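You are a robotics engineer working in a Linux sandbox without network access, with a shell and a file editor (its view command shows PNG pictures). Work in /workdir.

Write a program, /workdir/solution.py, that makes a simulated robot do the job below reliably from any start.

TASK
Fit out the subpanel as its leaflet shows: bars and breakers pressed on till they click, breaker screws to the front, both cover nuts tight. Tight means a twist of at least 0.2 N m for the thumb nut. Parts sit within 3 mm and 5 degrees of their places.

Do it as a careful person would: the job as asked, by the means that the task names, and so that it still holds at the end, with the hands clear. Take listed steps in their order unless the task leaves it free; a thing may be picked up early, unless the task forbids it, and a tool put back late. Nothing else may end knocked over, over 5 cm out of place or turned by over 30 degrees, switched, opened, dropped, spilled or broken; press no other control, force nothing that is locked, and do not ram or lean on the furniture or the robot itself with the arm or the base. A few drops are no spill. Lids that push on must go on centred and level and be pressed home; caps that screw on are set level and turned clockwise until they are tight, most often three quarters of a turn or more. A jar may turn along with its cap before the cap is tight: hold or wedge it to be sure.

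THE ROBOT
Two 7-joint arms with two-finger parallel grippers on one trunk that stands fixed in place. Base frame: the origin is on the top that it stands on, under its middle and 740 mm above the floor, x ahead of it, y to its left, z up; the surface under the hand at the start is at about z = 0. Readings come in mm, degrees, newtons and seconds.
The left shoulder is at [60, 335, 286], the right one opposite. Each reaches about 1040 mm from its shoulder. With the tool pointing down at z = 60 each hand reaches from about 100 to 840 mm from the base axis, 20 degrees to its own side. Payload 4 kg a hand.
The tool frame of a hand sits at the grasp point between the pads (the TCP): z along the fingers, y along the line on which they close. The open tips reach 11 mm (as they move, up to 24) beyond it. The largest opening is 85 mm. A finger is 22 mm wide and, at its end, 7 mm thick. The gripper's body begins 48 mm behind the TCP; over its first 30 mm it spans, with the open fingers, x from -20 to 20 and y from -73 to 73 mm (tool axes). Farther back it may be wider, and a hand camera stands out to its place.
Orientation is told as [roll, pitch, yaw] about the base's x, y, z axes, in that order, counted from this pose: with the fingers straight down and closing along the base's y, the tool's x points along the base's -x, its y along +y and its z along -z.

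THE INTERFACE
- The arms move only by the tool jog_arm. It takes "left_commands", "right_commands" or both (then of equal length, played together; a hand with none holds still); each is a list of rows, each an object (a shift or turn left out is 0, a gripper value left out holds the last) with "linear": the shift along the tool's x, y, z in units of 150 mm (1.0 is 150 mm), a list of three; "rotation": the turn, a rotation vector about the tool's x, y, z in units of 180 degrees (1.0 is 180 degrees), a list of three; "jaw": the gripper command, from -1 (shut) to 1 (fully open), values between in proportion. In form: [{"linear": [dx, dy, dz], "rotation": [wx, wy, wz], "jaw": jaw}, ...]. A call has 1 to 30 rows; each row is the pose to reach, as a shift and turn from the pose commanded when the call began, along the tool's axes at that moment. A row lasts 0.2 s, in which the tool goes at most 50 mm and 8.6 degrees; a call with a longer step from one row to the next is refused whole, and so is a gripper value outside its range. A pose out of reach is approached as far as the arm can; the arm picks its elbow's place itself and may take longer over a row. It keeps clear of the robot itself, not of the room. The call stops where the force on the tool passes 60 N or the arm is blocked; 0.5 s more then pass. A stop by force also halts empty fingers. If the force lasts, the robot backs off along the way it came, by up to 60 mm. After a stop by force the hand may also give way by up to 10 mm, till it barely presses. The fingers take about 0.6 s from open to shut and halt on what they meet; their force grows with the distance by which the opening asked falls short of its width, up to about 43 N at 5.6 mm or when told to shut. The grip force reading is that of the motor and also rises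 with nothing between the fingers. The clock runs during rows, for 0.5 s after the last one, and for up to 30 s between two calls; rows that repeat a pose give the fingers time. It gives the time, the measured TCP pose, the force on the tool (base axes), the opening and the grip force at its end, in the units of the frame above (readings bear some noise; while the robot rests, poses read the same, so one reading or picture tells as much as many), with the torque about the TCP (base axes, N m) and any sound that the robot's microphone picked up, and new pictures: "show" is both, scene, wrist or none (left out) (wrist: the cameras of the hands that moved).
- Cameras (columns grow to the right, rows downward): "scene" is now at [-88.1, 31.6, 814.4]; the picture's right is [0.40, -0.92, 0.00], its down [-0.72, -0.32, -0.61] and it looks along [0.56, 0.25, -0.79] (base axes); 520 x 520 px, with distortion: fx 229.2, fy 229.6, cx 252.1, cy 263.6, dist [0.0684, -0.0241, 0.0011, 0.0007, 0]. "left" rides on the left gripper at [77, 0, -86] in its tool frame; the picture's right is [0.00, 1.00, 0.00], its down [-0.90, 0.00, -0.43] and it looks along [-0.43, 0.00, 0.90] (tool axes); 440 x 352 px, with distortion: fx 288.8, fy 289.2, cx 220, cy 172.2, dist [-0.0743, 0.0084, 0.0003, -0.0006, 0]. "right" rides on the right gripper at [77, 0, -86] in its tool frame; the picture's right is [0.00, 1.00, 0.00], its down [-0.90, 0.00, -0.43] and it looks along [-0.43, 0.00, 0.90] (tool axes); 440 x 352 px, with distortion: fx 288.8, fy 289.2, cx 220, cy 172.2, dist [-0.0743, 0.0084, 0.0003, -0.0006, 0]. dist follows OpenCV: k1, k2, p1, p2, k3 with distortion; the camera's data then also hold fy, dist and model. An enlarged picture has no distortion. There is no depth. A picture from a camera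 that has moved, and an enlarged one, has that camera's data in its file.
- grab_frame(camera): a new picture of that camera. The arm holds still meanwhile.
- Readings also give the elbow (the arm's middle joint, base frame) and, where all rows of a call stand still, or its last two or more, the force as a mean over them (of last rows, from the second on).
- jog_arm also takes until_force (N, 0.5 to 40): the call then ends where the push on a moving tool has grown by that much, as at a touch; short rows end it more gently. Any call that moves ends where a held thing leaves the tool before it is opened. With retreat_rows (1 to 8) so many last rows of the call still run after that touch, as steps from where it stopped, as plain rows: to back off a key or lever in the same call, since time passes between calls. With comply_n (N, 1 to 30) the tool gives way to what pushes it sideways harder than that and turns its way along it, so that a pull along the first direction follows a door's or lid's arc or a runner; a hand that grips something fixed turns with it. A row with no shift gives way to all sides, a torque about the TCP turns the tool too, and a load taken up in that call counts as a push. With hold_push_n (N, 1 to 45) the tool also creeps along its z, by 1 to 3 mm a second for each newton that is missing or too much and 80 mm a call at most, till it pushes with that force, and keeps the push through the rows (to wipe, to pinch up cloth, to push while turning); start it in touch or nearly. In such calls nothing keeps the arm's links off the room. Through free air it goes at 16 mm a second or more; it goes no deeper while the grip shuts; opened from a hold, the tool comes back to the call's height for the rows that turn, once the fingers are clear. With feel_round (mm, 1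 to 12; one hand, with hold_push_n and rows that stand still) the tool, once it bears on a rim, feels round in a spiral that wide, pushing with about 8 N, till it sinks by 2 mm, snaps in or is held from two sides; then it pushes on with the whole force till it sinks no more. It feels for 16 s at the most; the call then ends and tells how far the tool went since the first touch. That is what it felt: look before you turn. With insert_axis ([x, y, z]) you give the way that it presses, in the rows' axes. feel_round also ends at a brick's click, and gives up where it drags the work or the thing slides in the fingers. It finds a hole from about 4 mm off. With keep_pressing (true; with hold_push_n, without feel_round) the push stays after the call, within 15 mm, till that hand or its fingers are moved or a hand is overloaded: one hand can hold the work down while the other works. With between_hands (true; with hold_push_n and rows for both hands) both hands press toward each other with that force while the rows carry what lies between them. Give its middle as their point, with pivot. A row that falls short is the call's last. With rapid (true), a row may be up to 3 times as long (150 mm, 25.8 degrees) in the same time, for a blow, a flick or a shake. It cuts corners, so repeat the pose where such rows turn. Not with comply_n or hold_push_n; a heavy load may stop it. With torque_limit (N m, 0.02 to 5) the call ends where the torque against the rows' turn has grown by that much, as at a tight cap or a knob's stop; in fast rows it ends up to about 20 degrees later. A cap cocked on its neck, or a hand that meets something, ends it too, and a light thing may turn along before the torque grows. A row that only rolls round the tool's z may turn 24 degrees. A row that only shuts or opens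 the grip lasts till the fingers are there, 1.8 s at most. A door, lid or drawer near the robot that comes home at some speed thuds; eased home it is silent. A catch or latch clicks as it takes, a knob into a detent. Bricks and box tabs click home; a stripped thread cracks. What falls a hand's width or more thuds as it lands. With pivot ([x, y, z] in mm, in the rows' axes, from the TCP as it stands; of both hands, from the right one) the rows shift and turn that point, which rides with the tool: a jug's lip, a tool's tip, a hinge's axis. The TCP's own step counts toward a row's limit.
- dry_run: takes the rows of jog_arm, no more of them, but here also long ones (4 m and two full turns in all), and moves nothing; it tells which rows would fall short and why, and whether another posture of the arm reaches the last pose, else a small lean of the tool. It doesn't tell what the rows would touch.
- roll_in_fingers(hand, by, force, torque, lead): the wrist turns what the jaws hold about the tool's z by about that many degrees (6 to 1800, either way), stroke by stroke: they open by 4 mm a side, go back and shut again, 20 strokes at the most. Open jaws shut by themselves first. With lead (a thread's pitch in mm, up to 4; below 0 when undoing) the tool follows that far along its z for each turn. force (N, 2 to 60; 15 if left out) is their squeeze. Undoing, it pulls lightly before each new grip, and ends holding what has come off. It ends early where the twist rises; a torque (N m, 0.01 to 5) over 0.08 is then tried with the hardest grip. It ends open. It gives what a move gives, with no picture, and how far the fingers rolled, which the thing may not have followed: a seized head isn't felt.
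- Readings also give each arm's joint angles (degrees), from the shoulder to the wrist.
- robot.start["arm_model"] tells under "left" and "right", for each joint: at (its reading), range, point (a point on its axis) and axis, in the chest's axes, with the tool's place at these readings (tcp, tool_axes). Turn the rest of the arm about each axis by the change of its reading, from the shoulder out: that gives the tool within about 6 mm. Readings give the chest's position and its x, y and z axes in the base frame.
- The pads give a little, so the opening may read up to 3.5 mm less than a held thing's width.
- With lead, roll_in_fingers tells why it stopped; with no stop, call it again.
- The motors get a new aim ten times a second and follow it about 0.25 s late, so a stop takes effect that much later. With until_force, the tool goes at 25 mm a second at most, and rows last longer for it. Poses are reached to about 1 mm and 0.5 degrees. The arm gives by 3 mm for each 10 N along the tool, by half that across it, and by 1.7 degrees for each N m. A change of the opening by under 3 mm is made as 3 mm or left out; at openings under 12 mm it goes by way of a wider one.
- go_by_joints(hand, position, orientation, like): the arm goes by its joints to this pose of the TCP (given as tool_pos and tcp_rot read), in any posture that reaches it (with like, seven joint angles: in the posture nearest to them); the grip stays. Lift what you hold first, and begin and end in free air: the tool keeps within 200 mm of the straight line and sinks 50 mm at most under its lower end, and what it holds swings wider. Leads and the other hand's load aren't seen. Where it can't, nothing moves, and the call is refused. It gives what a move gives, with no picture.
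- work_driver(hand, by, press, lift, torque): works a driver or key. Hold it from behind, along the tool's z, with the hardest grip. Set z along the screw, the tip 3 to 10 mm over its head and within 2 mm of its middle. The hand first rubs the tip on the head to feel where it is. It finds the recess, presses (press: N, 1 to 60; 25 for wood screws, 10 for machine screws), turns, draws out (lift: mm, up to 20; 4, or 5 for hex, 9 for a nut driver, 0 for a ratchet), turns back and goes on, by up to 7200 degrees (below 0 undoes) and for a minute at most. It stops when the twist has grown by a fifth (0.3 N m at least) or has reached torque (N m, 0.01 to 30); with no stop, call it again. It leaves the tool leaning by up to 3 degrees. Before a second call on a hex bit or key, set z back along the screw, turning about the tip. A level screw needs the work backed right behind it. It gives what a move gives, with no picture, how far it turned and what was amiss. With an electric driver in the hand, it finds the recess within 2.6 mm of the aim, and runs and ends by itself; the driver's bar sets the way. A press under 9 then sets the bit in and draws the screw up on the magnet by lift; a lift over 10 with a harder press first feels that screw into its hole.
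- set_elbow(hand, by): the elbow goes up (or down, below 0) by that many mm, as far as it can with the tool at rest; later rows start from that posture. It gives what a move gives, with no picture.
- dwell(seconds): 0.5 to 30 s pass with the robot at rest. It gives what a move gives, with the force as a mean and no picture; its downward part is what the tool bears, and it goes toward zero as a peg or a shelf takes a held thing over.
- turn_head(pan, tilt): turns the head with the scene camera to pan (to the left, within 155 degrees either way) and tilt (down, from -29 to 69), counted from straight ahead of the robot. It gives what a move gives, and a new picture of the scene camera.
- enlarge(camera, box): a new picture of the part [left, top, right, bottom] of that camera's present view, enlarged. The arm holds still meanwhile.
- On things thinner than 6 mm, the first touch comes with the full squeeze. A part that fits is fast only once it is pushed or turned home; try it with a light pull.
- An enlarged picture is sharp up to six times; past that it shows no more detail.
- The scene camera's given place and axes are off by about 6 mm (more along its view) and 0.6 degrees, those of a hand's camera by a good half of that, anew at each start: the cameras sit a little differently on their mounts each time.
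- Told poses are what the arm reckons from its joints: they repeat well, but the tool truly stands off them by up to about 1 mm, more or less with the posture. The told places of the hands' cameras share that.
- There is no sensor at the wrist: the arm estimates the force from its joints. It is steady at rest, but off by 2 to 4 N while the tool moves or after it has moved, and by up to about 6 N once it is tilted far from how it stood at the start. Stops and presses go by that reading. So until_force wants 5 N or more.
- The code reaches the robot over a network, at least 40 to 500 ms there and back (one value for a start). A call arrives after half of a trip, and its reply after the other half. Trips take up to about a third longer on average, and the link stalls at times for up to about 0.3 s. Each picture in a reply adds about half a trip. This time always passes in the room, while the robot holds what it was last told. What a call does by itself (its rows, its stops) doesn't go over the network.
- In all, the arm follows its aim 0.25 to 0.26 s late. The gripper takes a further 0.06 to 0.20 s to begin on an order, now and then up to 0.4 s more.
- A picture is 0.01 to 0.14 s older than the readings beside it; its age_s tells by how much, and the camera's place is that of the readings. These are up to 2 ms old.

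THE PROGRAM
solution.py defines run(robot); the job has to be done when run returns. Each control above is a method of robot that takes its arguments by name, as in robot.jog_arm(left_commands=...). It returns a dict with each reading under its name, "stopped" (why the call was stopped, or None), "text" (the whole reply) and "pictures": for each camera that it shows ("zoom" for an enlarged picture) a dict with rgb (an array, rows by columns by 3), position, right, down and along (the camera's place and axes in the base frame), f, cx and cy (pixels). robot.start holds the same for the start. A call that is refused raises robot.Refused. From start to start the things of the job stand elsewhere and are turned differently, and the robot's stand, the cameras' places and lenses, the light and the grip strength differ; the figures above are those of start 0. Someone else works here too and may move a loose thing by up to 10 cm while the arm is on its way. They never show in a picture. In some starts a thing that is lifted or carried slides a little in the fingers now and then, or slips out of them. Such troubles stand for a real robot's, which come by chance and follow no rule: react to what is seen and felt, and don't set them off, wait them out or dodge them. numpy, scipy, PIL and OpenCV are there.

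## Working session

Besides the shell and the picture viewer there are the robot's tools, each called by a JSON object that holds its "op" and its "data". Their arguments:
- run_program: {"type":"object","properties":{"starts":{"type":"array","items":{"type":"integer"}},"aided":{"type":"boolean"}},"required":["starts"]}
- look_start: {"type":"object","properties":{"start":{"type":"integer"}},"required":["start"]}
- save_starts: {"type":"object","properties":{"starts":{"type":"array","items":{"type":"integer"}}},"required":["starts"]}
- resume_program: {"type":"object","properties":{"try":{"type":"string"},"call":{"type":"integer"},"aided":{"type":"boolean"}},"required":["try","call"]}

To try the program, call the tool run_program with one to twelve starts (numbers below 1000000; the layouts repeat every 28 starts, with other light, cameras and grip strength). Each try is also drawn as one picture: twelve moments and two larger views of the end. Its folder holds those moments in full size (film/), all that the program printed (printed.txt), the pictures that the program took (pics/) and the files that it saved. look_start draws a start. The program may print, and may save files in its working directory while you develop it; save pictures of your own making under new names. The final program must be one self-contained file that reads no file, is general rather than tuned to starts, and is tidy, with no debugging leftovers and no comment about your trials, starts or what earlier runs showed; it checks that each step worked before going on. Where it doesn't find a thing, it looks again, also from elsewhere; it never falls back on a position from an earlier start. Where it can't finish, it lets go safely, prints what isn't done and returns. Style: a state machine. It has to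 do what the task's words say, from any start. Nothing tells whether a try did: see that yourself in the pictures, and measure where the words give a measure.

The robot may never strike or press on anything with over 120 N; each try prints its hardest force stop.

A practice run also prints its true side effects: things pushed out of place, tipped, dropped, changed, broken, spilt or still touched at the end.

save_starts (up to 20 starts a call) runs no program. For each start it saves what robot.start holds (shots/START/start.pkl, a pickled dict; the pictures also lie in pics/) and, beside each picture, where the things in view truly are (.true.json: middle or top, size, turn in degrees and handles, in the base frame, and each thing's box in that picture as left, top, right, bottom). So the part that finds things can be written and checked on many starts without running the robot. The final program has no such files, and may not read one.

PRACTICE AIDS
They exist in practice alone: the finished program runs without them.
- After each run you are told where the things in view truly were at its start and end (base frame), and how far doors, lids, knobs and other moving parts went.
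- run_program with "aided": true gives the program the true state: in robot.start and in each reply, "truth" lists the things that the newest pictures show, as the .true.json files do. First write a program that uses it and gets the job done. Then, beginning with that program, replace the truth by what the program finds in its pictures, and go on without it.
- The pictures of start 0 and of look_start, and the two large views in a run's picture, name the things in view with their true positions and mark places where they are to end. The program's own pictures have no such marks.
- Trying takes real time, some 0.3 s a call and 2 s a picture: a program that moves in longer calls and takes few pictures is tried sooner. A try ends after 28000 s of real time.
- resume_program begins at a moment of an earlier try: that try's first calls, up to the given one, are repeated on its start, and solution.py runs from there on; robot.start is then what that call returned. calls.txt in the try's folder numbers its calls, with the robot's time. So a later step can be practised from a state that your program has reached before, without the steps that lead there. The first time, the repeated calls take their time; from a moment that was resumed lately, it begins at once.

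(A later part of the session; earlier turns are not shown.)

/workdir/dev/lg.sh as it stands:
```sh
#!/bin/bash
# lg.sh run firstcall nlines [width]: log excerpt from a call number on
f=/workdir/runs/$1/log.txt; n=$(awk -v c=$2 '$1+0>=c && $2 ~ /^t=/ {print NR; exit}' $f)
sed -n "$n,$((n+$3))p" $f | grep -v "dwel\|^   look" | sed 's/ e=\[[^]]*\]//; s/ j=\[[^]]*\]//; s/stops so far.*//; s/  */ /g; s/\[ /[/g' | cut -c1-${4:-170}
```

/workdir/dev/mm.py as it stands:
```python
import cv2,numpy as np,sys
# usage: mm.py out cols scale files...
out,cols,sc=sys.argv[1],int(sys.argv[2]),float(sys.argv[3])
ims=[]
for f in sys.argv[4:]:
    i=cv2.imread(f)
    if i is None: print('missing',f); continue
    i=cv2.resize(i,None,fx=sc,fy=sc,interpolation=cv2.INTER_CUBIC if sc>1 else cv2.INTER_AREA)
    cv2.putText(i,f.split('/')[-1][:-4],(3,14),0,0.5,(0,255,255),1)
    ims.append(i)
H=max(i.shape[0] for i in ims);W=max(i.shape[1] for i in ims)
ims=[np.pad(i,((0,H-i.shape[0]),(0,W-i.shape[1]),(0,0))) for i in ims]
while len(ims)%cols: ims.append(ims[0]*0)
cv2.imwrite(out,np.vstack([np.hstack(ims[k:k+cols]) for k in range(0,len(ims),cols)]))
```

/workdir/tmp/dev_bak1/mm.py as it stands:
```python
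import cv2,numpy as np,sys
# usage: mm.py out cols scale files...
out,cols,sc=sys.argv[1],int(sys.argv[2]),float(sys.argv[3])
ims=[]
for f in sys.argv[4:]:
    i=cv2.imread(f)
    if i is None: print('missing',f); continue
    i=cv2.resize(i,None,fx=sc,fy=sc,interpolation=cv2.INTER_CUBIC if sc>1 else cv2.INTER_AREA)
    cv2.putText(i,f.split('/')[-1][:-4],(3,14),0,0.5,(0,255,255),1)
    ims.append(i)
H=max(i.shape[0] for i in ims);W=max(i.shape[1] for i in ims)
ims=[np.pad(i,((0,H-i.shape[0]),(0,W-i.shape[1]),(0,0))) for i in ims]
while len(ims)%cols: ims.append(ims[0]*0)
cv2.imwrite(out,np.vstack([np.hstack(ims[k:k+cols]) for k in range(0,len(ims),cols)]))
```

```bash
cd /workdir; grep -n "^   33[0-9] t\|^   34[0-4] t" runs/020_start6/log.txt | sed 's/.*   \(3..\) t.* j=/\1 /; s/stops.*//' | cut -c1-60 | tr '\n' ';'; echo; dev/lg.sh 020_start9 318 22 150; ls runs/020_start9/v06[0-9]*.jpg runs/020_start6/v06[5-9]*jpg | sed 's/.*start//' | tr '\n' ' '; python dev/mm.py tmp/m.png 3 0.66 runs/020_start6/v067*.jpg runs/020_start6/v068*.jpg  runs/020_start9/v061*.jpg runs/020_start9/v062*.jpg runs/020_start9/v063*.jpg runs/020_start9/v064*.jpg
```

```text
330 [29, 77, 90, 43, 97, -69, -176]  ;331 [81, 62, 101, 131, 92, -63, -120]  ;332 [82, 61, 103, 130, 95, -62, -122]  ;334 [65, 22, 50, 129, 136, -10, -159]  ;335 [66, 22, 51, 130, 136, -10, -159]  ;336 [55, 23, 37, 131, 130, -3, -154] TOUCH ;337 [56, 23, 38, 131, 130, -4, -154]  ;339 [55, 23, 37, 131, 130, -3, -153] TOUCH ;340 [55, 23, 37, 131, 129, -3, -153] TOUCH ;341 [54, 23, 35, 132, 128, -2, -152]  ;342 [53, 23, 34, 132, 128, -1, -152]  ;343 [54, 23, 35, 132, 128, -1, -152]  ;344 [42, 22, 18, 134, 126, 9, -151] stopped in row 10 (left ;
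 319 t=585 jog_2 p=[888.9 360.9 68. ] s=2 l=[1. -29.] F=[1. -1.1 3.3] w=43.9 g=36.3 
carry [white #10] t=585 effort=2
 320 t=587 jog_3 p=[888.7 360.8 68.7] s=2 l=[1. -29.] F=[0.8 -1.1 2. ] w=43.9 g=36.4 
 321 t=588 jog_6 p=[888.6 361.1 160.1] s=2 l=[1. -29.] F=[1.1 -0.4 0.4] w=43.9 g=36.9 
 322 t=592 jog_12 p=[547.1 193. 160.8] s=0 l=[-0. -30.] F=[-0.2 -1. 0.3] w=43.9 g=36.4 
 held white change [0. 0.3 -5.8][0. 0.2 0.4] supports [0.73, 0.72, 0.66, 0.6]
align [white #10] t=592 effort=2
 324 t=594 jog_2 p=[547.9 192.2 166.1] s=0 l=[-0. -30.] F=[0.5 0.6 0. ] w=43.9 g=36.4 
 325 t=595 jog_2 p=[543.2 192.5 166.5] s=-0 l=[-0. -29.] F=[0.8 0.3 1.1] w=43.9 g=36.2 
 326 t=599 jog_14T p=[543.6 192.3 102.2] s=-0 l=[-0. -29.] F=[0.4 -0.9 1.5] w=43.9 g=36.9 
 held white change [0.2 -0.3 -4.5][-0. 0. -0.3] supports [0.51, 0.52, 0.58, 0.56]
 box support 1.00 change [-0. 0.3 0.1][0. -0. 0.1]
 328 t=601 jog_3T p=[546.6 192.7 104.7] s=0 l=[-0. -30.] F=[0.4 -1.2 -0.4] w=43.9 g=36.6 
insert [white #10] t=601 effort=2
 start [0.1 -0.2 12.5][0. -0.1 0.1]
 329 t=602 jog_5T p=[547.4 192.5 102.1] s=0 l=[-0. -30.] F=[0.3 -0.7 0.8] w=43.9 g=36.6 TOUCH 
 330 t=604 jog_5 p=[548.2 192. 101.9] s=0 l=[-0. -30.] F=[-2. 0.2 11.2] w=43.9 g=36.4 
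 331 t=605 jog_3 p=[548.3 192. 101.8] s=0 l=[0. -30.] F=[-5.9 2.4 20.4] w=43.9 g=36.5 
 332 t=606 jog_2 p=[547.7 192.9 101.8] s=0 l=[0. -30.] F=[2. -1. 1.4] w=43.9 g=36.0 
 333 t=608 jog_3 p=[547.7 192.1 106.1] s=0 l=[0. -30.] F=[0.4 0.4 0.2] w=43.9 g=36.8 
 end [1.6 -0.6 14. ][0.1 -0.4 0.1]
6/v065_inspect.jpg 6/v066_grasp.jpg 6/v067_carry.jpg 6/v068_align.jpg 6/v069_inspect.jpg 9/v060_inspect.jpg 9/v061_grasp.jpg 9/v062_carry.jpg 9/v063_align.jpg 9/v064_align.jpg 9/v065_align.jpg 9/v066_align.jpg 9/v067_align.jpg 9/v068_align.jpg 9/v069_inspect.jpg 
```

View /workdir/tmp/m.png

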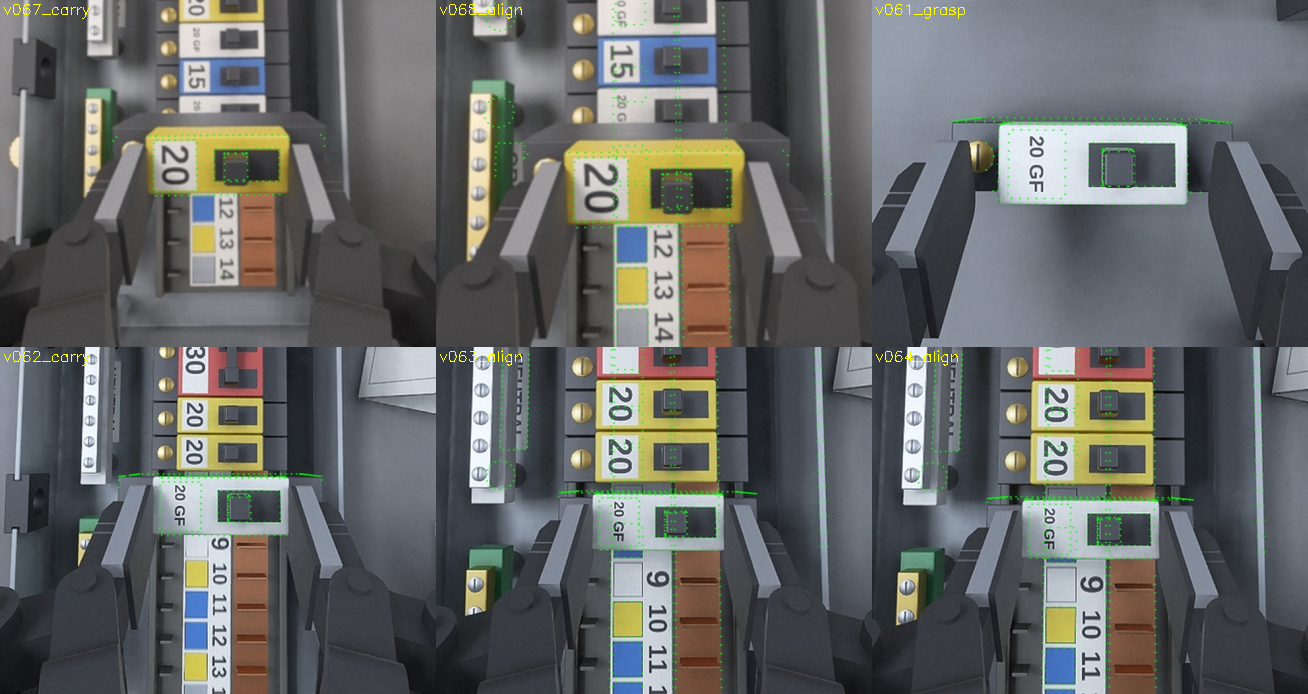

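```bash
cd /workdir
grep -h -A3 "^verify" runs/020_start*/log.txt | grep measure | awk '{k=$2; printf "%s %s %s | ", k,$4,$6; if(NR%10==0)print ""}' | sed 's/grommet/g/g' | head -8; echo; grep -h -A4 "^verify \[cover" runs/020_start*/log.txt | grep measure | cut -c1-100; python dev/mm.py tmp/m.png 4 0.5 runs/020_start7/v01[1-5]_{grasp,carry,align,verify}.jpg 2>/dev/null || python dev/mm.py tmp/m.png 4 0.5 $(ls runs/020_start7/v01[2-5]*.jpg); ls runs/020_start7/pics | head -12 | tr '\n' ' '
```

```text
g 0.77 0.92 | g 0.73 0.92 | g 0.61 0.93 | cover 0.85 0.56 | nut 0.85 1.00 | g 0.77 0.92 | g 0.70 0.92 | g 0.56 0.92 | g 0.84 0.92 | g 0.80 0.92 | 
g 0.61 0.94 | g 0.70 0.92 | g 0.79 0.92 | g 0.69 0.93 | cover 0.84 0.46 | nut 0.90 1.00 | nut 0.92 1.00 | g 0.74 0.93 | g 0.78 0.93 | g 0.55 0.92 | 
g 0.73 0.92 | g 0.70 0.92 | g 0.49 0.91 | cover 0.80 0.51 | nut 0.90 1.00 | g 0.74 0.93 | g 0.67 0.93 | g 0.63 0.92 | 
     measure cover score 0.85 sight 0.56 moved [ 1.   0.4 -1. ][0.1 0.1 0.1]
     measure cover score 0.64 sight 0.56 moved [ 0.9  1.  -0.4][-4.2  0.1  0.1]
     measure cover score 0.84 sight 0.46 moved [ 0.1 -0.5 -0.7][-0.2 -0.  -0. ]
     measure cover score 0.84 sight 0.46 moved [ 0.1 -0.6 -5.6][-0.2 -0.  -0. ]
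     measure cover score 0.80 sight 0.51 moved [ 0.5  0.9 -0.9][ 0.9 -0.4  0.3]
     measure cover score 0.65 sight 0.51 moved [ 1.1  0.4 -0.6][-1.6 -0.3  0.3]
000_left.json 000_left.png 000_right.json 000_right.png 000_scene.json 000_scene.png 002_left.json 002_left.png 010_zoom.json 010_zoom.png 014_zoom.json 014_zoom.png 
```

View /workdir/tmp/m.png

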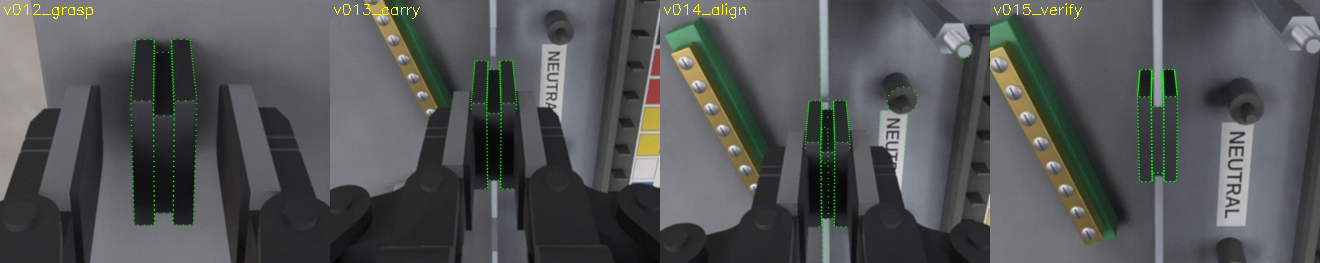

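```bash
cd /workdir; ls dev; wc -l dev/p*.py dev/d1.py; cat dev/build.sh; nproc
```

```text
build.sh
cal1.py
d1.py
df2.py
dimfit.py
e1.py
e2.py
e3.py
e4.py
e5.py
e6.py
geo.py
ins.py
lg.sh
lib.py
mm.py
off.py
p1.py
p2.py
p3.py
p4.py
p5.py
p6.py
shapes_p.py
sub.py
t1.py
t10.py
t11.py
t12.py
t13.py
t14.py
t15.py
t16.py
t17.py
t18.py
t19.py
t2.py
t3.py
t4.py
t5.py
t6.py
t7.py
t8.py
t9.py
tri.py
vis.py
x1.py
x2.py
x3.py
x4.py
x5.py
x6.py
xlib.py
  252 dev/p1.py
  152 dev/p2.py
  225 dev/p3.py
  170 dev/p4.py
  375 dev/p5.py
  360 dev/p6.py
   86 dev/d1.py
 1620 total
#!/bin/bash
# build.sh [extra dev files]: concatenates the parts into solution.py
cd /workdir/dev; cat p[0-9].py "$@" > ../solution.py; python -m py_compile ../solution.py && wc -l ../solution.py
2
```

```bash
cd /workdir/dev; cat p1.py p2.py
```

```text
from collections import Counter, namedtuple
from functools import lru_cache
from itertools import chain, compress, islice, product
from types import SimpleNamespace

import cv2
import numpy as np
from scipy.optimize import least_squares
from scipy.spatial.transform import Rotation


# ---------------------------------------------------------------- poses (4 x 4, mm)

def pose(at=(0, 0, 0), turn=(0, 0, 0)):
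    """Pose from a place and a rotation vector in degrees, or a rotation matrix."""
    T = np.eye(4)
    turn = np.asarray(turn, float)
    T[:3, :3] = turn if turn.ndim == 2 else cv2.Rodrigues(np.radians(turn))[0]
    T[:3, 3] = at
    return T


def flat(x, y, yaw, z=0.0):
    return pose((x, y, z), (0, 0, yaw))


def inv(T):
    return pose(-T[:3, :3].T @ T[:3, 3], T[:3, :3].T)


def apply(T, points):
    return np.asarray(points, float) @ T[:3, :3].T + T[:3, 3]


def turn_of(T):
    return np.degrees(Rotation.from_matrix(T[:3, :3]).as_rotvec())


def yaw_of(T):
    return np.degrees(np.arctan2(T[1, 0], T[0, 0]))


def unit(v):
    return v / (np.linalg.norm(v, axis=-1, keepdims=True) + 1e-12)


def wrap(angle, period=360.0):
    return (angle + period / 2) % period - period / 2


# ---------------------------------------------------------------- shapes

UNKNOWN = (np.nan,) * 3
TABLE = (120, 120, 125)
SIDE_LIGHT = (0.14, 0.04, 0)  # how much lighter a face looks for being turned toward the lamps


class Shape:
    """A rigid thing made of coloured blocks and upright cylinders, with points along their edges."""

    def __init__(self, shading=0.36, matt=1.0):
        """shading: how much darker its sides look; matt: how far its lightness can be trusted beside its hue."""
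        self.shading, self.weights = shading, np.array([matt, 1, 1], np.float32)
        self.low, self.high = np.zeros((0, 3)), np.zeros((0, 3))
        self.colour, self.round = np.zeros((0, 3)), np.zeros(0, bool)
        self.points, self.along = np.zeros((0, 3)), np.zeros((0, 3))

    def _solid(self, low, high, colour, is_round):
        self.low, self.high = np.vstack([self.low, low]), np.vstack([self.high, high])
        self.colour, self.round = np.vstack([self.colour, colour]), np.append(self.round, is_round)

    def _edge(self, points, along):
        self.points = np.vstack([self.points, points])
        self.along = np.vstack([self.along, np.broadcast_to(along, points.shape)])

    def block(self, xs, ys, zs, colour, step=2.5, edges='all'):
        """edges: 'all', 'top' or None, for those that are tracked."""
        span = np.array([sorted(xs), sorted(ys), sorted(zs)], float)
        self._solid(span[:, 0], span[:, 1], colour, False)
        for axis in {'all': (0, 1, 2), 'top': (0, 1), None: ()}[edges]:
            count = int(round((span[axis, 1] - span[axis, 0]) / step))
            a, b = [k for k in range(3) if k != axis]
            for i, j in ((0, 1), (1, 1), (0, 0), (1, 0))[:2 if edges == 'top' else 4]:
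                points = np.zeros((count, 3))
                points[:, axis] = np.interp(np.arange(count) + 0.5, (0, max(count, 1)), span[axis])
                points[:, a], points[:, b] = span[a, i], span[b, j]
                self._edge(points, np.eye(3)[axis])

    def label(self, xs, ys, z, colour, step=2.5):
        self.block(xs, ys, (z - 0.02, z), colour, step, 'top')

    def disc(self, x, y, radius, zs, colour, count=16):
        self._solid((x - radius, y - radius, zs[0]), (x + radius, y + radius, zs[1]), colour, True)
        a = np.arange(count) * 2 * np.pi / max(count, 1)
        self._edge(np.c_[x + radius * np.cos(a), y + radius * np.sin(a), 0 * a + zs[1]],
                   np.c_[-np.sin(a), np.cos(a), 0 * a])

    def corners(self, margin=0):
        return np.array(list(product(*zip(self.low.min(0) - margin, self.high.max(0) + margin))))

    def cast(self, origin, rays):
        """Distance, colour and surface normal where rays from one origin first meet the shape."""
        rays = np.where(np.abs(rays) < 1e-9, 1e-9, rays)
        a, b = (self.low - origin) / rays[:, None], (self.high - origin) / rays[:, None]
        enter, leave = np.minimum(a, b), np.maximum(a, b)
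        if self.round.any():
            off = origin[:2] - (self.low + self.high)[self.round, :2] / 2
            radius = (self.high - self.low)[self.round, 0] / 2
            square = (rays[:, :2] ** 2).sum(1)[:, None]
            mid = -(rays[:, :2] @ off.T) / square
            half = mid ** 2 - ((off ** 2).sum(1) - radius ** 2) / square
            half = np.where(half > 0, np.sqrt(np.abs(half)), -1.0)
            enter[:, self.round, :2] = (mid - half)[..., None]
            leave[:, self.round, :2] = (mid + half)[..., None]
        near = enter.max(2)
        near[(near > leave.min(2)) | (near < 0)] = np.inf
        rows, first = np.arange(len(rays)), near.argmin(1)
        normal = -np.eye(3)[enter[rows, first].argmax(1)] * np.sign(rays)
        return near[rows, first], self.colour[first], normal


def cast(things, origin, rays):
    """Distance and expected colour along rays into a scene of (shape, pose) pairs on the table."""
    distance = np.where(rays[:, 2] < -1e-3, -origin[2] / np.minimum(rays[:, 2], -1e-3), 1e4)
    colour = np.tile(np.array(TABLE, float), (len(rays), 1))
    for shape, T in things:
        start, local = apply(inv(T), origin), rays @ T[:3, :3]
        a, b = ((corner - start) / (local + 1e-12) for corner in (shape.low.min(0), shape.high.max(0)))
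        near = np.flatnonzero(np.minimum(a, b).max(1) <= np.maximum(a, b).min(1) + 1e-6)
        if len(near):
            d, c, n = shape.cast(start, local[near])
            hit = d < distance[near]
            distance[near[hit]] = d[hit]
            n = n[hit] @ T[:3, :3].T
            colour[near[hit]] = c[hit] * (1 - shape.shading * np.clip(1 - n[:, 2], 0, 1) + n @ SIDE_LIGHT)[:, None]
    return distance, colour * daylight(things, origin + rays * distance[:, None])[:, None]


def daylight(things, points):
    """The share of the light that reaches points beside the things that stand on the table."""
    share = np.ones(len(points))
    for shape, T in things:
        if T[2, 3] < 3 and T[2, 2] > 0.99:
            local, low, high = apply(inv(T), points), shape.low.min(0), shape.high.max(0)
            gap = np.linalg.norm((local - local.clip(low, high))[:, :2], axis=1)
            height, half = np.maximum(high[2] - local[:, 2], 1e-6), (high - low)[:2].mean() / 2
            share *= 1 - 0.27 * (gap > 0.01) * (1 - gap / np.hypot(gap, height)) * half / np.hypot(gap + 8, half)
    return share


# ---------------------------------------------------------------- pictures

class View:
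    """A picture without distortion, and the pose of the camera that took it."""

    def __init__(self, picture, mount, hand, grey=None):
        self.hand = hand
        self.focal, self.centre = picture['f'], np.array([picture['cx'], picture['cy']]) - 0.5
        rgb = picture['rgb']
        if picture.get('dist') is not None:
            K = np.array([[self.focal, 0, self.centre[0]], [0, picture['fy'], self.centre[1]], [0, 0, 1]])
            square = K.copy()
            square[1, 1] = self.focal
            rgb = cv2.undistort(rgb, K, np.asarray(picture['dist'], float), None, square)
        self.rgb = rgb.astype(np.float32)
        self.size = np.array(rgb.shape[1::-1])
        u, _, vt = np.linalg.svd(np.array([picture['right'], picture['down'], picture['along']]).T)
        self.told = pose(picture['position'], u @ vt)
        self.set_mount(mount)
        self.grey = np.median(self.rgb[:rgb.shape[0] * 2 // 3:4, ::4].reshape(-1, 3), 0) if grey is None else grey

    def set_mount(self, mount):
        self.pose = self.told @ mount
        self.origin = self.pose[:3, 3]

    def project(self, points):
        local = (np.asarray(points, float) - self.origin) @ self.pose[:3, :3]
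        return self.centre + self.focal * local[..., :2] / np.maximum(local[..., 2:], 1e-3)

    def rays(self, pixels):
        xy = (np.asarray(pixels, float) - self.centre) / self.focal
        return unit(np.concatenate([xy, np.ones_like(xy[..., :1])], -1) @ self.pose[:3, :3].T)

    def on_level(self, pixels, z):
        rays = self.rays(pixels)
        return self.origin + rays * (z - self.origin[2]) / rays[..., 2:]

    def shows(self, pixels, margin=2):
        return ((pixels > margin) & (pixels < self.size - 1 - margin)).all(-1)

    def sample(self, pixels):
        grid = pixels.reshape(len(pixels), -1, 2).astype(np.float32)
        colours = cv2.remap(self.rgb, grid, None, cv2.INTER_LINEAR, borderMode=cv2.BORDER_REPLICATE)
        return colours.reshape(pixels.shape[:-1] + (3,))

    def laid_flat(self, grid, cell):
        """The picture's features at a grid of points, blank where the hand hides them."""
        pixels = self.project(grid)
        blur = 0.4 * cell * self.focal / max(self.origin[2] - grid[0, 0, 2], 50)
        image = features(cv2.GaussianBlur(self.rgb, (0, 0), blur), self.grey)
        for shape, T in self.hand:
            for low, high in zip(shape.low, shape.high):
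                outline = self.project(apply(T, list(product(*zip(low, high))))).clip(-3000, 3000)
                cv2.fillConvexPoly(image, cv2.convexHull(outline.astype(np.int32)), (0, 0, 0))
        return cv2.remap(image, pixels.astype(np.float32), None, cv2.INTER_LINEAR)


class Edges:
    """The edge points of a shape that a view should show, each with the step in colour expected across it."""

    def __init__(self, view, shape, T, others):
        points = apply(T, shape.points)
        pixels = view.project(points)
        index = np.flatnonzero(view.shows(pixels, 4))
        points, pixels = points[index], pixels[index]
        along = view.project(points + 0.1 * shape.along[index] @ T[:3, :3].T) - pixels
        across = unit(along)[:, ::-1] * (1, -1)
        distance = np.linalg.norm(points - view.origin, axis=1)
        scale = view.focal / np.maximum((points - view.origin) @ view.pose[:3, 2], 1.0)
        aside = across * np.maximum(0.6 * scale, 1.2)[:, None]
        d, c = cast([(shape, T)] + others, view.origin, view.rays(np.vstack([pixels, pixels - aside, pixels + aside])))
        d, (_, before, after) = d[:len(index)], c.reshape(3, -1, 3)
        step = np.nan_to_num(after - before)
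        step -= (1 - shape.weights[0]) * step.mean(1, keepdims=True)
        keep = (d > distance - 0.5) & (np.linalg.norm(step, axis=1) > 14)
        keep &= np.linalg.norm(along, axis=1) > 0.025 * scale
        self.view, self.index = view, index[keep]
        self.points = shape.points[self.index]
        self.across, self.scale, self.step = across[keep], scale[keep], unit(step[keep])

    def find(self, T, reach):
        """Looks for each edge within reach (mm) of where the pose puts it."""
        pixels = self.view.project(apply(T, self.points))
        half = int(np.clip(reach * np.median(self.scale), 2, 40)) + 2
        offsets = np.arange(-half, half + 1)
        line = pixels[:, None] + offsets[:, None] * self.across[:, None]
        along = (self.across[:, ::-1] * (1, -1) * np.clip(0.3 * self.scale, 0.5, 1.5)[:, None])[:, None]
        profile = sum(self.view.sample(line + k * along) for k in (-2, -1, 0, 1, 2)) / 5
        profile = (profile * self.step[:, None]).sum(2)
        slope = cv2.GaussianBlur(np.gradient(profile, axis=1), (5, 1), 0.9)
        peak = (slope[:, 1:-1] >= slope[:, :-2]) & (slope[:, 1:-1] > slope[:, 2:]) & self.view.shows(line[:, 1:-1], 1)
        near = np.exp(-0.5 * (offsets[1:-1] / half) ** 2 * 2.5)
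        rows, best = np.arange(len(pixels)), (np.sqrt(np.abs(slope[:, 1:-1])) * (slope[:, 1:-1] > 0) * peak * near).argmax(1) + 1
        a, b, c = slope[rows, best - 1], slope[rows, best], slope[rows, best + 1]
        shift = offsets[best] + np.clip(0.5 * (a - c) / np.minimum(a - 2 * b + c, -1e-6), -1, 1)
        self.found = pixels + shift[:, None] * self.across
        self.weight = np.clip((b - 1.5) / 8, 0, 1) * peak[rows, best - 1]

    def misses(self, T, points=None):
        """How far (mm) each edge was found from where the pose puts it."""
        pixels = self.view.project(apply(T, self.points if points is None else points))
        return ((pixels - self.found) * self.across).sum(1) / self.scale


# ---------------------------------------------------------------- the kit
# Frames of the box and of the parts in it: x toward slot 1, y to the front, z up from the foot.

BLACK, WHITE, BRASS, RAIL = (81, 82, 87), (215, 215, 218), (176, 152, 92), (88, 88, 88)
CAPS = {'main': (101, 101, 102), 'red': (190, 90, 93), 'yellow': (203, 186, 92), 'white': (205, 205, 208),
        'blue': (78, 117, 182), 'blank': (168, 173, 186)}
SLOTS = ['main', 'main', 'red', 'red', 'yellow', 'yellow', 'white', 'blue', 'white',
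         'yellow', 'blue', 'blue', 'yellow', 'blank']
PITCH = 19.05
RIM = 56.0


def slot_x(index):
    return (6.5 - index) * PITCH


def box_shape():
    s, wall = Shape(0.5), (170, 182, 195)
    s.block((-165, 165), (-90, 90), (0, 4.4), (140, 150, 162), edges=None)
    s.block((-165, 165), (-90, -87.4), (0, RIM), wall, 6)
    s.block((-165, 165), (87.4, 90), (0, 28), wall, 6, 'top')
    for xs in ((-165, -123.2), (-96.8, -13.2), (13.2, 96.8), (123.2, 165)):
        s.block(xs, (87.4, 90), (28, RIM), wall, 3)
    for side in (-1, 1):
        s.block((side * 165, side * 162.4), (-90, 90), (0, RIM), wall, 6)
        s.disc(side * 147, 45, 4.5, (0, RIM), (190, 198, 210), 0)
        s.disc(side * 147, 45, 2.0, (0, 69.4), (235, 238, 245), 10)
        s.label((side * 36.9, side * 93.1), (45.9, 60.1), 4.45, WHITE, 3)
        for x in (23, 107):
            s.disc(side * x, 53, 7.0, (0, 22), (105, 107, 108), 16)
            s.disc(side * x, 53, 1.75, (0, 31), (125, 127, 128), 0)
    s.block((-137.9, 137.9), (-64.4, 20.5), (0, 14.4), RAIL, edges=None)
    s.block((-137.9, 137.9), (16.25, 20.5), (0, 21.7), RAIL, edges=None)
    s.block((-137.9, 137.9), (-64.4, -60.25), (0, 21.7), RAIL, edges=None)
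    s.label((-133.6, 133.6), (-30.15, 0.15), 14.5, WHITE, 4)
    s.label((-134.2, 134.2), (-54.1, -32), 14.5, (215, 145, 100), 4)
    for index, name in enumerate(SLOTS):
        x = slot_x(index)
        if name != 'white':
            s.label((x - 8.45, x + 8.45), (-15.7, -1.2), 14.55, (62, 64, 72) if name == 'main' else CAPS[name], 4)
        s.block((x - 0.85, x + 0.85), (-51.7, -34.3), (14.5, 24), (215, 145, 100), edges=None)
    return s


def breaker_shape(name, poles):
    s, extra = Shape(), PITCH / 2 * (poles - 1)
    s.block((-9.1 - extra, 9.1 + extra), (-37.45, 37.45), (0, 40.1), BLACK)
    s.block((-9.1 - extra, 9.1 + extra), (-21.95, 21.95), (40.1, 58), CAPS[name], 2)
    s.label((-7.85 - extra, 7.85 + extra), (6.4, 19.6), 58.05, WHITE, 2)
    for x in set() if name == 'blank' else {-extra, extra}:
        s.label((x - 5, x + 5), (-19.05, 1), 58.05, BLACK, 2)
        s.block((x - 3.7, x + 3.7), (-8.8, -2.2), (58, 66.6), BLACK, 2)
        s.disc(x, 30.1, 4.1, (40.1, 40.6), BRASS, 12)
    if poles == 2:
        s.block((-extra, extra), (-8, -3), (62, 66), BLACK, edges=None)
    return s


def grommet_shape():
    s, rubber = Shape(0.55), (82, 82, 89)
    s.block((-12.5, 12.5), (-2.05, 2.05), (0, 27), rubber, 1.3)
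    s.block((-15.5, 15.5), (-2.05, 2.05), (0, 0.1), (45, 45, 48), edges=None)
    for side in (-1, 1):
        s.block((-15.95, 15.95), (side * 2.05, side * 6.45), (0, 27), rubber, 1.3)
    return s


def bar_shape(base, metal, matt):
    s = Shape(0.25, matt)
    s.block((-55.1, 55.1), (-7.6, 7.6), (0, 13.1), np.multiply(base, 0.8), 2)
    for side in (-1, 1):
        s.block((side * 47.9, side * 55.1), (-7.6, 7.6), (13, 13.15), base, edges=None)
    s.block((-47.9, 47.9), (-4.4, 4.4), (13.1, 22.1), metal, 1.5, 'top')
    for k in range(8):
        s.disc((k - 3.5) * 12, 0, 3.3, (22.1, 22.5), (180, 180, 188), 10)
    return s


def nut_shape():
    s = Shape(0.04, 0.15)
    s.disc(0, 0, 6, (0, 5), BRASS, 0)
    s.disc(0, 0, 12.6, (4.6, 4.9), BRASS, 40)
    s.disc(0, 0, 12.1, (4.6, 16), BRASS, 40)
    s.disc(0, 0, 3.0, (0, 16.05), (40, 30, 15), 20)
    return s


def cover_shape():
    s, paint = Shape(), (170, 180, 192)
    s.block((-166, 166), (1.8, 91), (0, 2.3), paint, 4, 'top')
    s.block((-166, 166), (-91, -45.8), (0, 2.3), paint, 4, 'top')
    for side in (-1, 1):
        s.block((side * 166, side * 135.4), (-45.8, 1.8), (0, 2.3), paint, 4, 'top')
        s.disc(side * 147, 45, 3.9, (0, 2.35), (90, 90, 95), 12)
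    s.label((-132.6, 132.6), (-84.1, -51.7), 2.35, WHITE, 4)
    s.label((30.2, 113.9), (42.4, 68.2), 2.35, (220, 180, 50), 3)
    s.disc(0, 28, 7, (0, 14), RAIL, 0)
    s.disc(0, 28, 10.75, (14, 23.5), RAIL, 24)
    return s


SHAPES = {
    'box': box_shape(), 'grommet': grommet_shape(), 'nut': nut_shape(), 'cover': cover_shape(),
    'neutral bar': bar_shape((190, 190, 193), (155, 157, 168), 1.0), 'ground bar': bar_shape((80, 128, 92), BRASS, 0.4),
    **{name: breaker_shape(name, 2 if name in ('main', 'red') else 1) for name in CAPS}}
PERIOD = {'grommet': 180, 'neutral bar': 180, 'ground bar': 180, 'nut': 1}
FAMILY = {kind: 'breaker' if kind in CAPS else kind.split()[-1] for kind in SHAPES}
SIBLINGS = [('yellow', 'white', 'blue', 'blank'), ('main', 'red'), ('neutral bar', 'ground bar')]


def leaflet():
    """The parts in the leaflet's order, each with its seat in the box."""
    steps = [('grommet', flat(x, 88.7, 0, 28)) for x in (110, 0, -110)]
    steps += [('neutral bar', flat(65, 53, 0, 22)), ('ground bar', flat(-65, 53, 0, 22))]
    steps += [(SLOTS[int(index)], flat(slot_x(index), -22, 0, 14.4)) for index in (0.5, 2.5, *range(4, 14))]
    return steps + [('cover', flat(0, 0, 0, RIM))] + [('nut', flat(x, 45, 0, RIM + 2.3)) for x in (147, -147)]


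def resting_poses(kind, fallen):
    """The ways a part can lie on the table: upright, and on its sides if it may have fallen."""
    sides = {'breaker': [(0, 90, 0), (0, -90, 0), (90, 0, 0), (-90, 0, 0)], 'grommet': [(90, 0, 0), (0, 90, 0)],
             'bar': [(90, 0, 0)], 'nut': [(90, 0, 0)], 'cover': []}[FAMILY[kind]]
    turns = [pose(turn=turn) for turn in [(0, 0, 0)] + sides * fallen]
    spans = [apply(turn, SHAPES[kind].corners()) for turn in turns]
    return [pose((*-span.mean(0)[:2], -span[:, 2].min())) @ turn for turn, span in zip(turns, spans)]


class Part:
    """A loose part, where and how well it was last seen, and the grasps on it that have failed."""

    def __init__(self, kind, T, score=1.0):
        self.kind, self.pose, self.score, self.failed = kind, T, score, []

    @property
    def shape(self):
        return SHAPES[self.kind]

    @property
    def slack(self):
        """How freely a fit may move it: one that stands or lies flat on the table stays so."""
        low = apply(self.pose, self.shape.corners())[:, 2].min()
        return ON_TABLE if abs(low) < 2.5 and np.abs(self.pose[2, :3]).max() > 0.998 else FREE

    @property
    def middle(self):
        return apply(self.pose, self.shape.corners().mean(0))

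    def core(self, size):
        """A cloud of points along its edges, shrunk toward its middle."""
        return (self.middle + size * (apply(self.pose, self.shape.points[::2]) - self.middle))[None]
```

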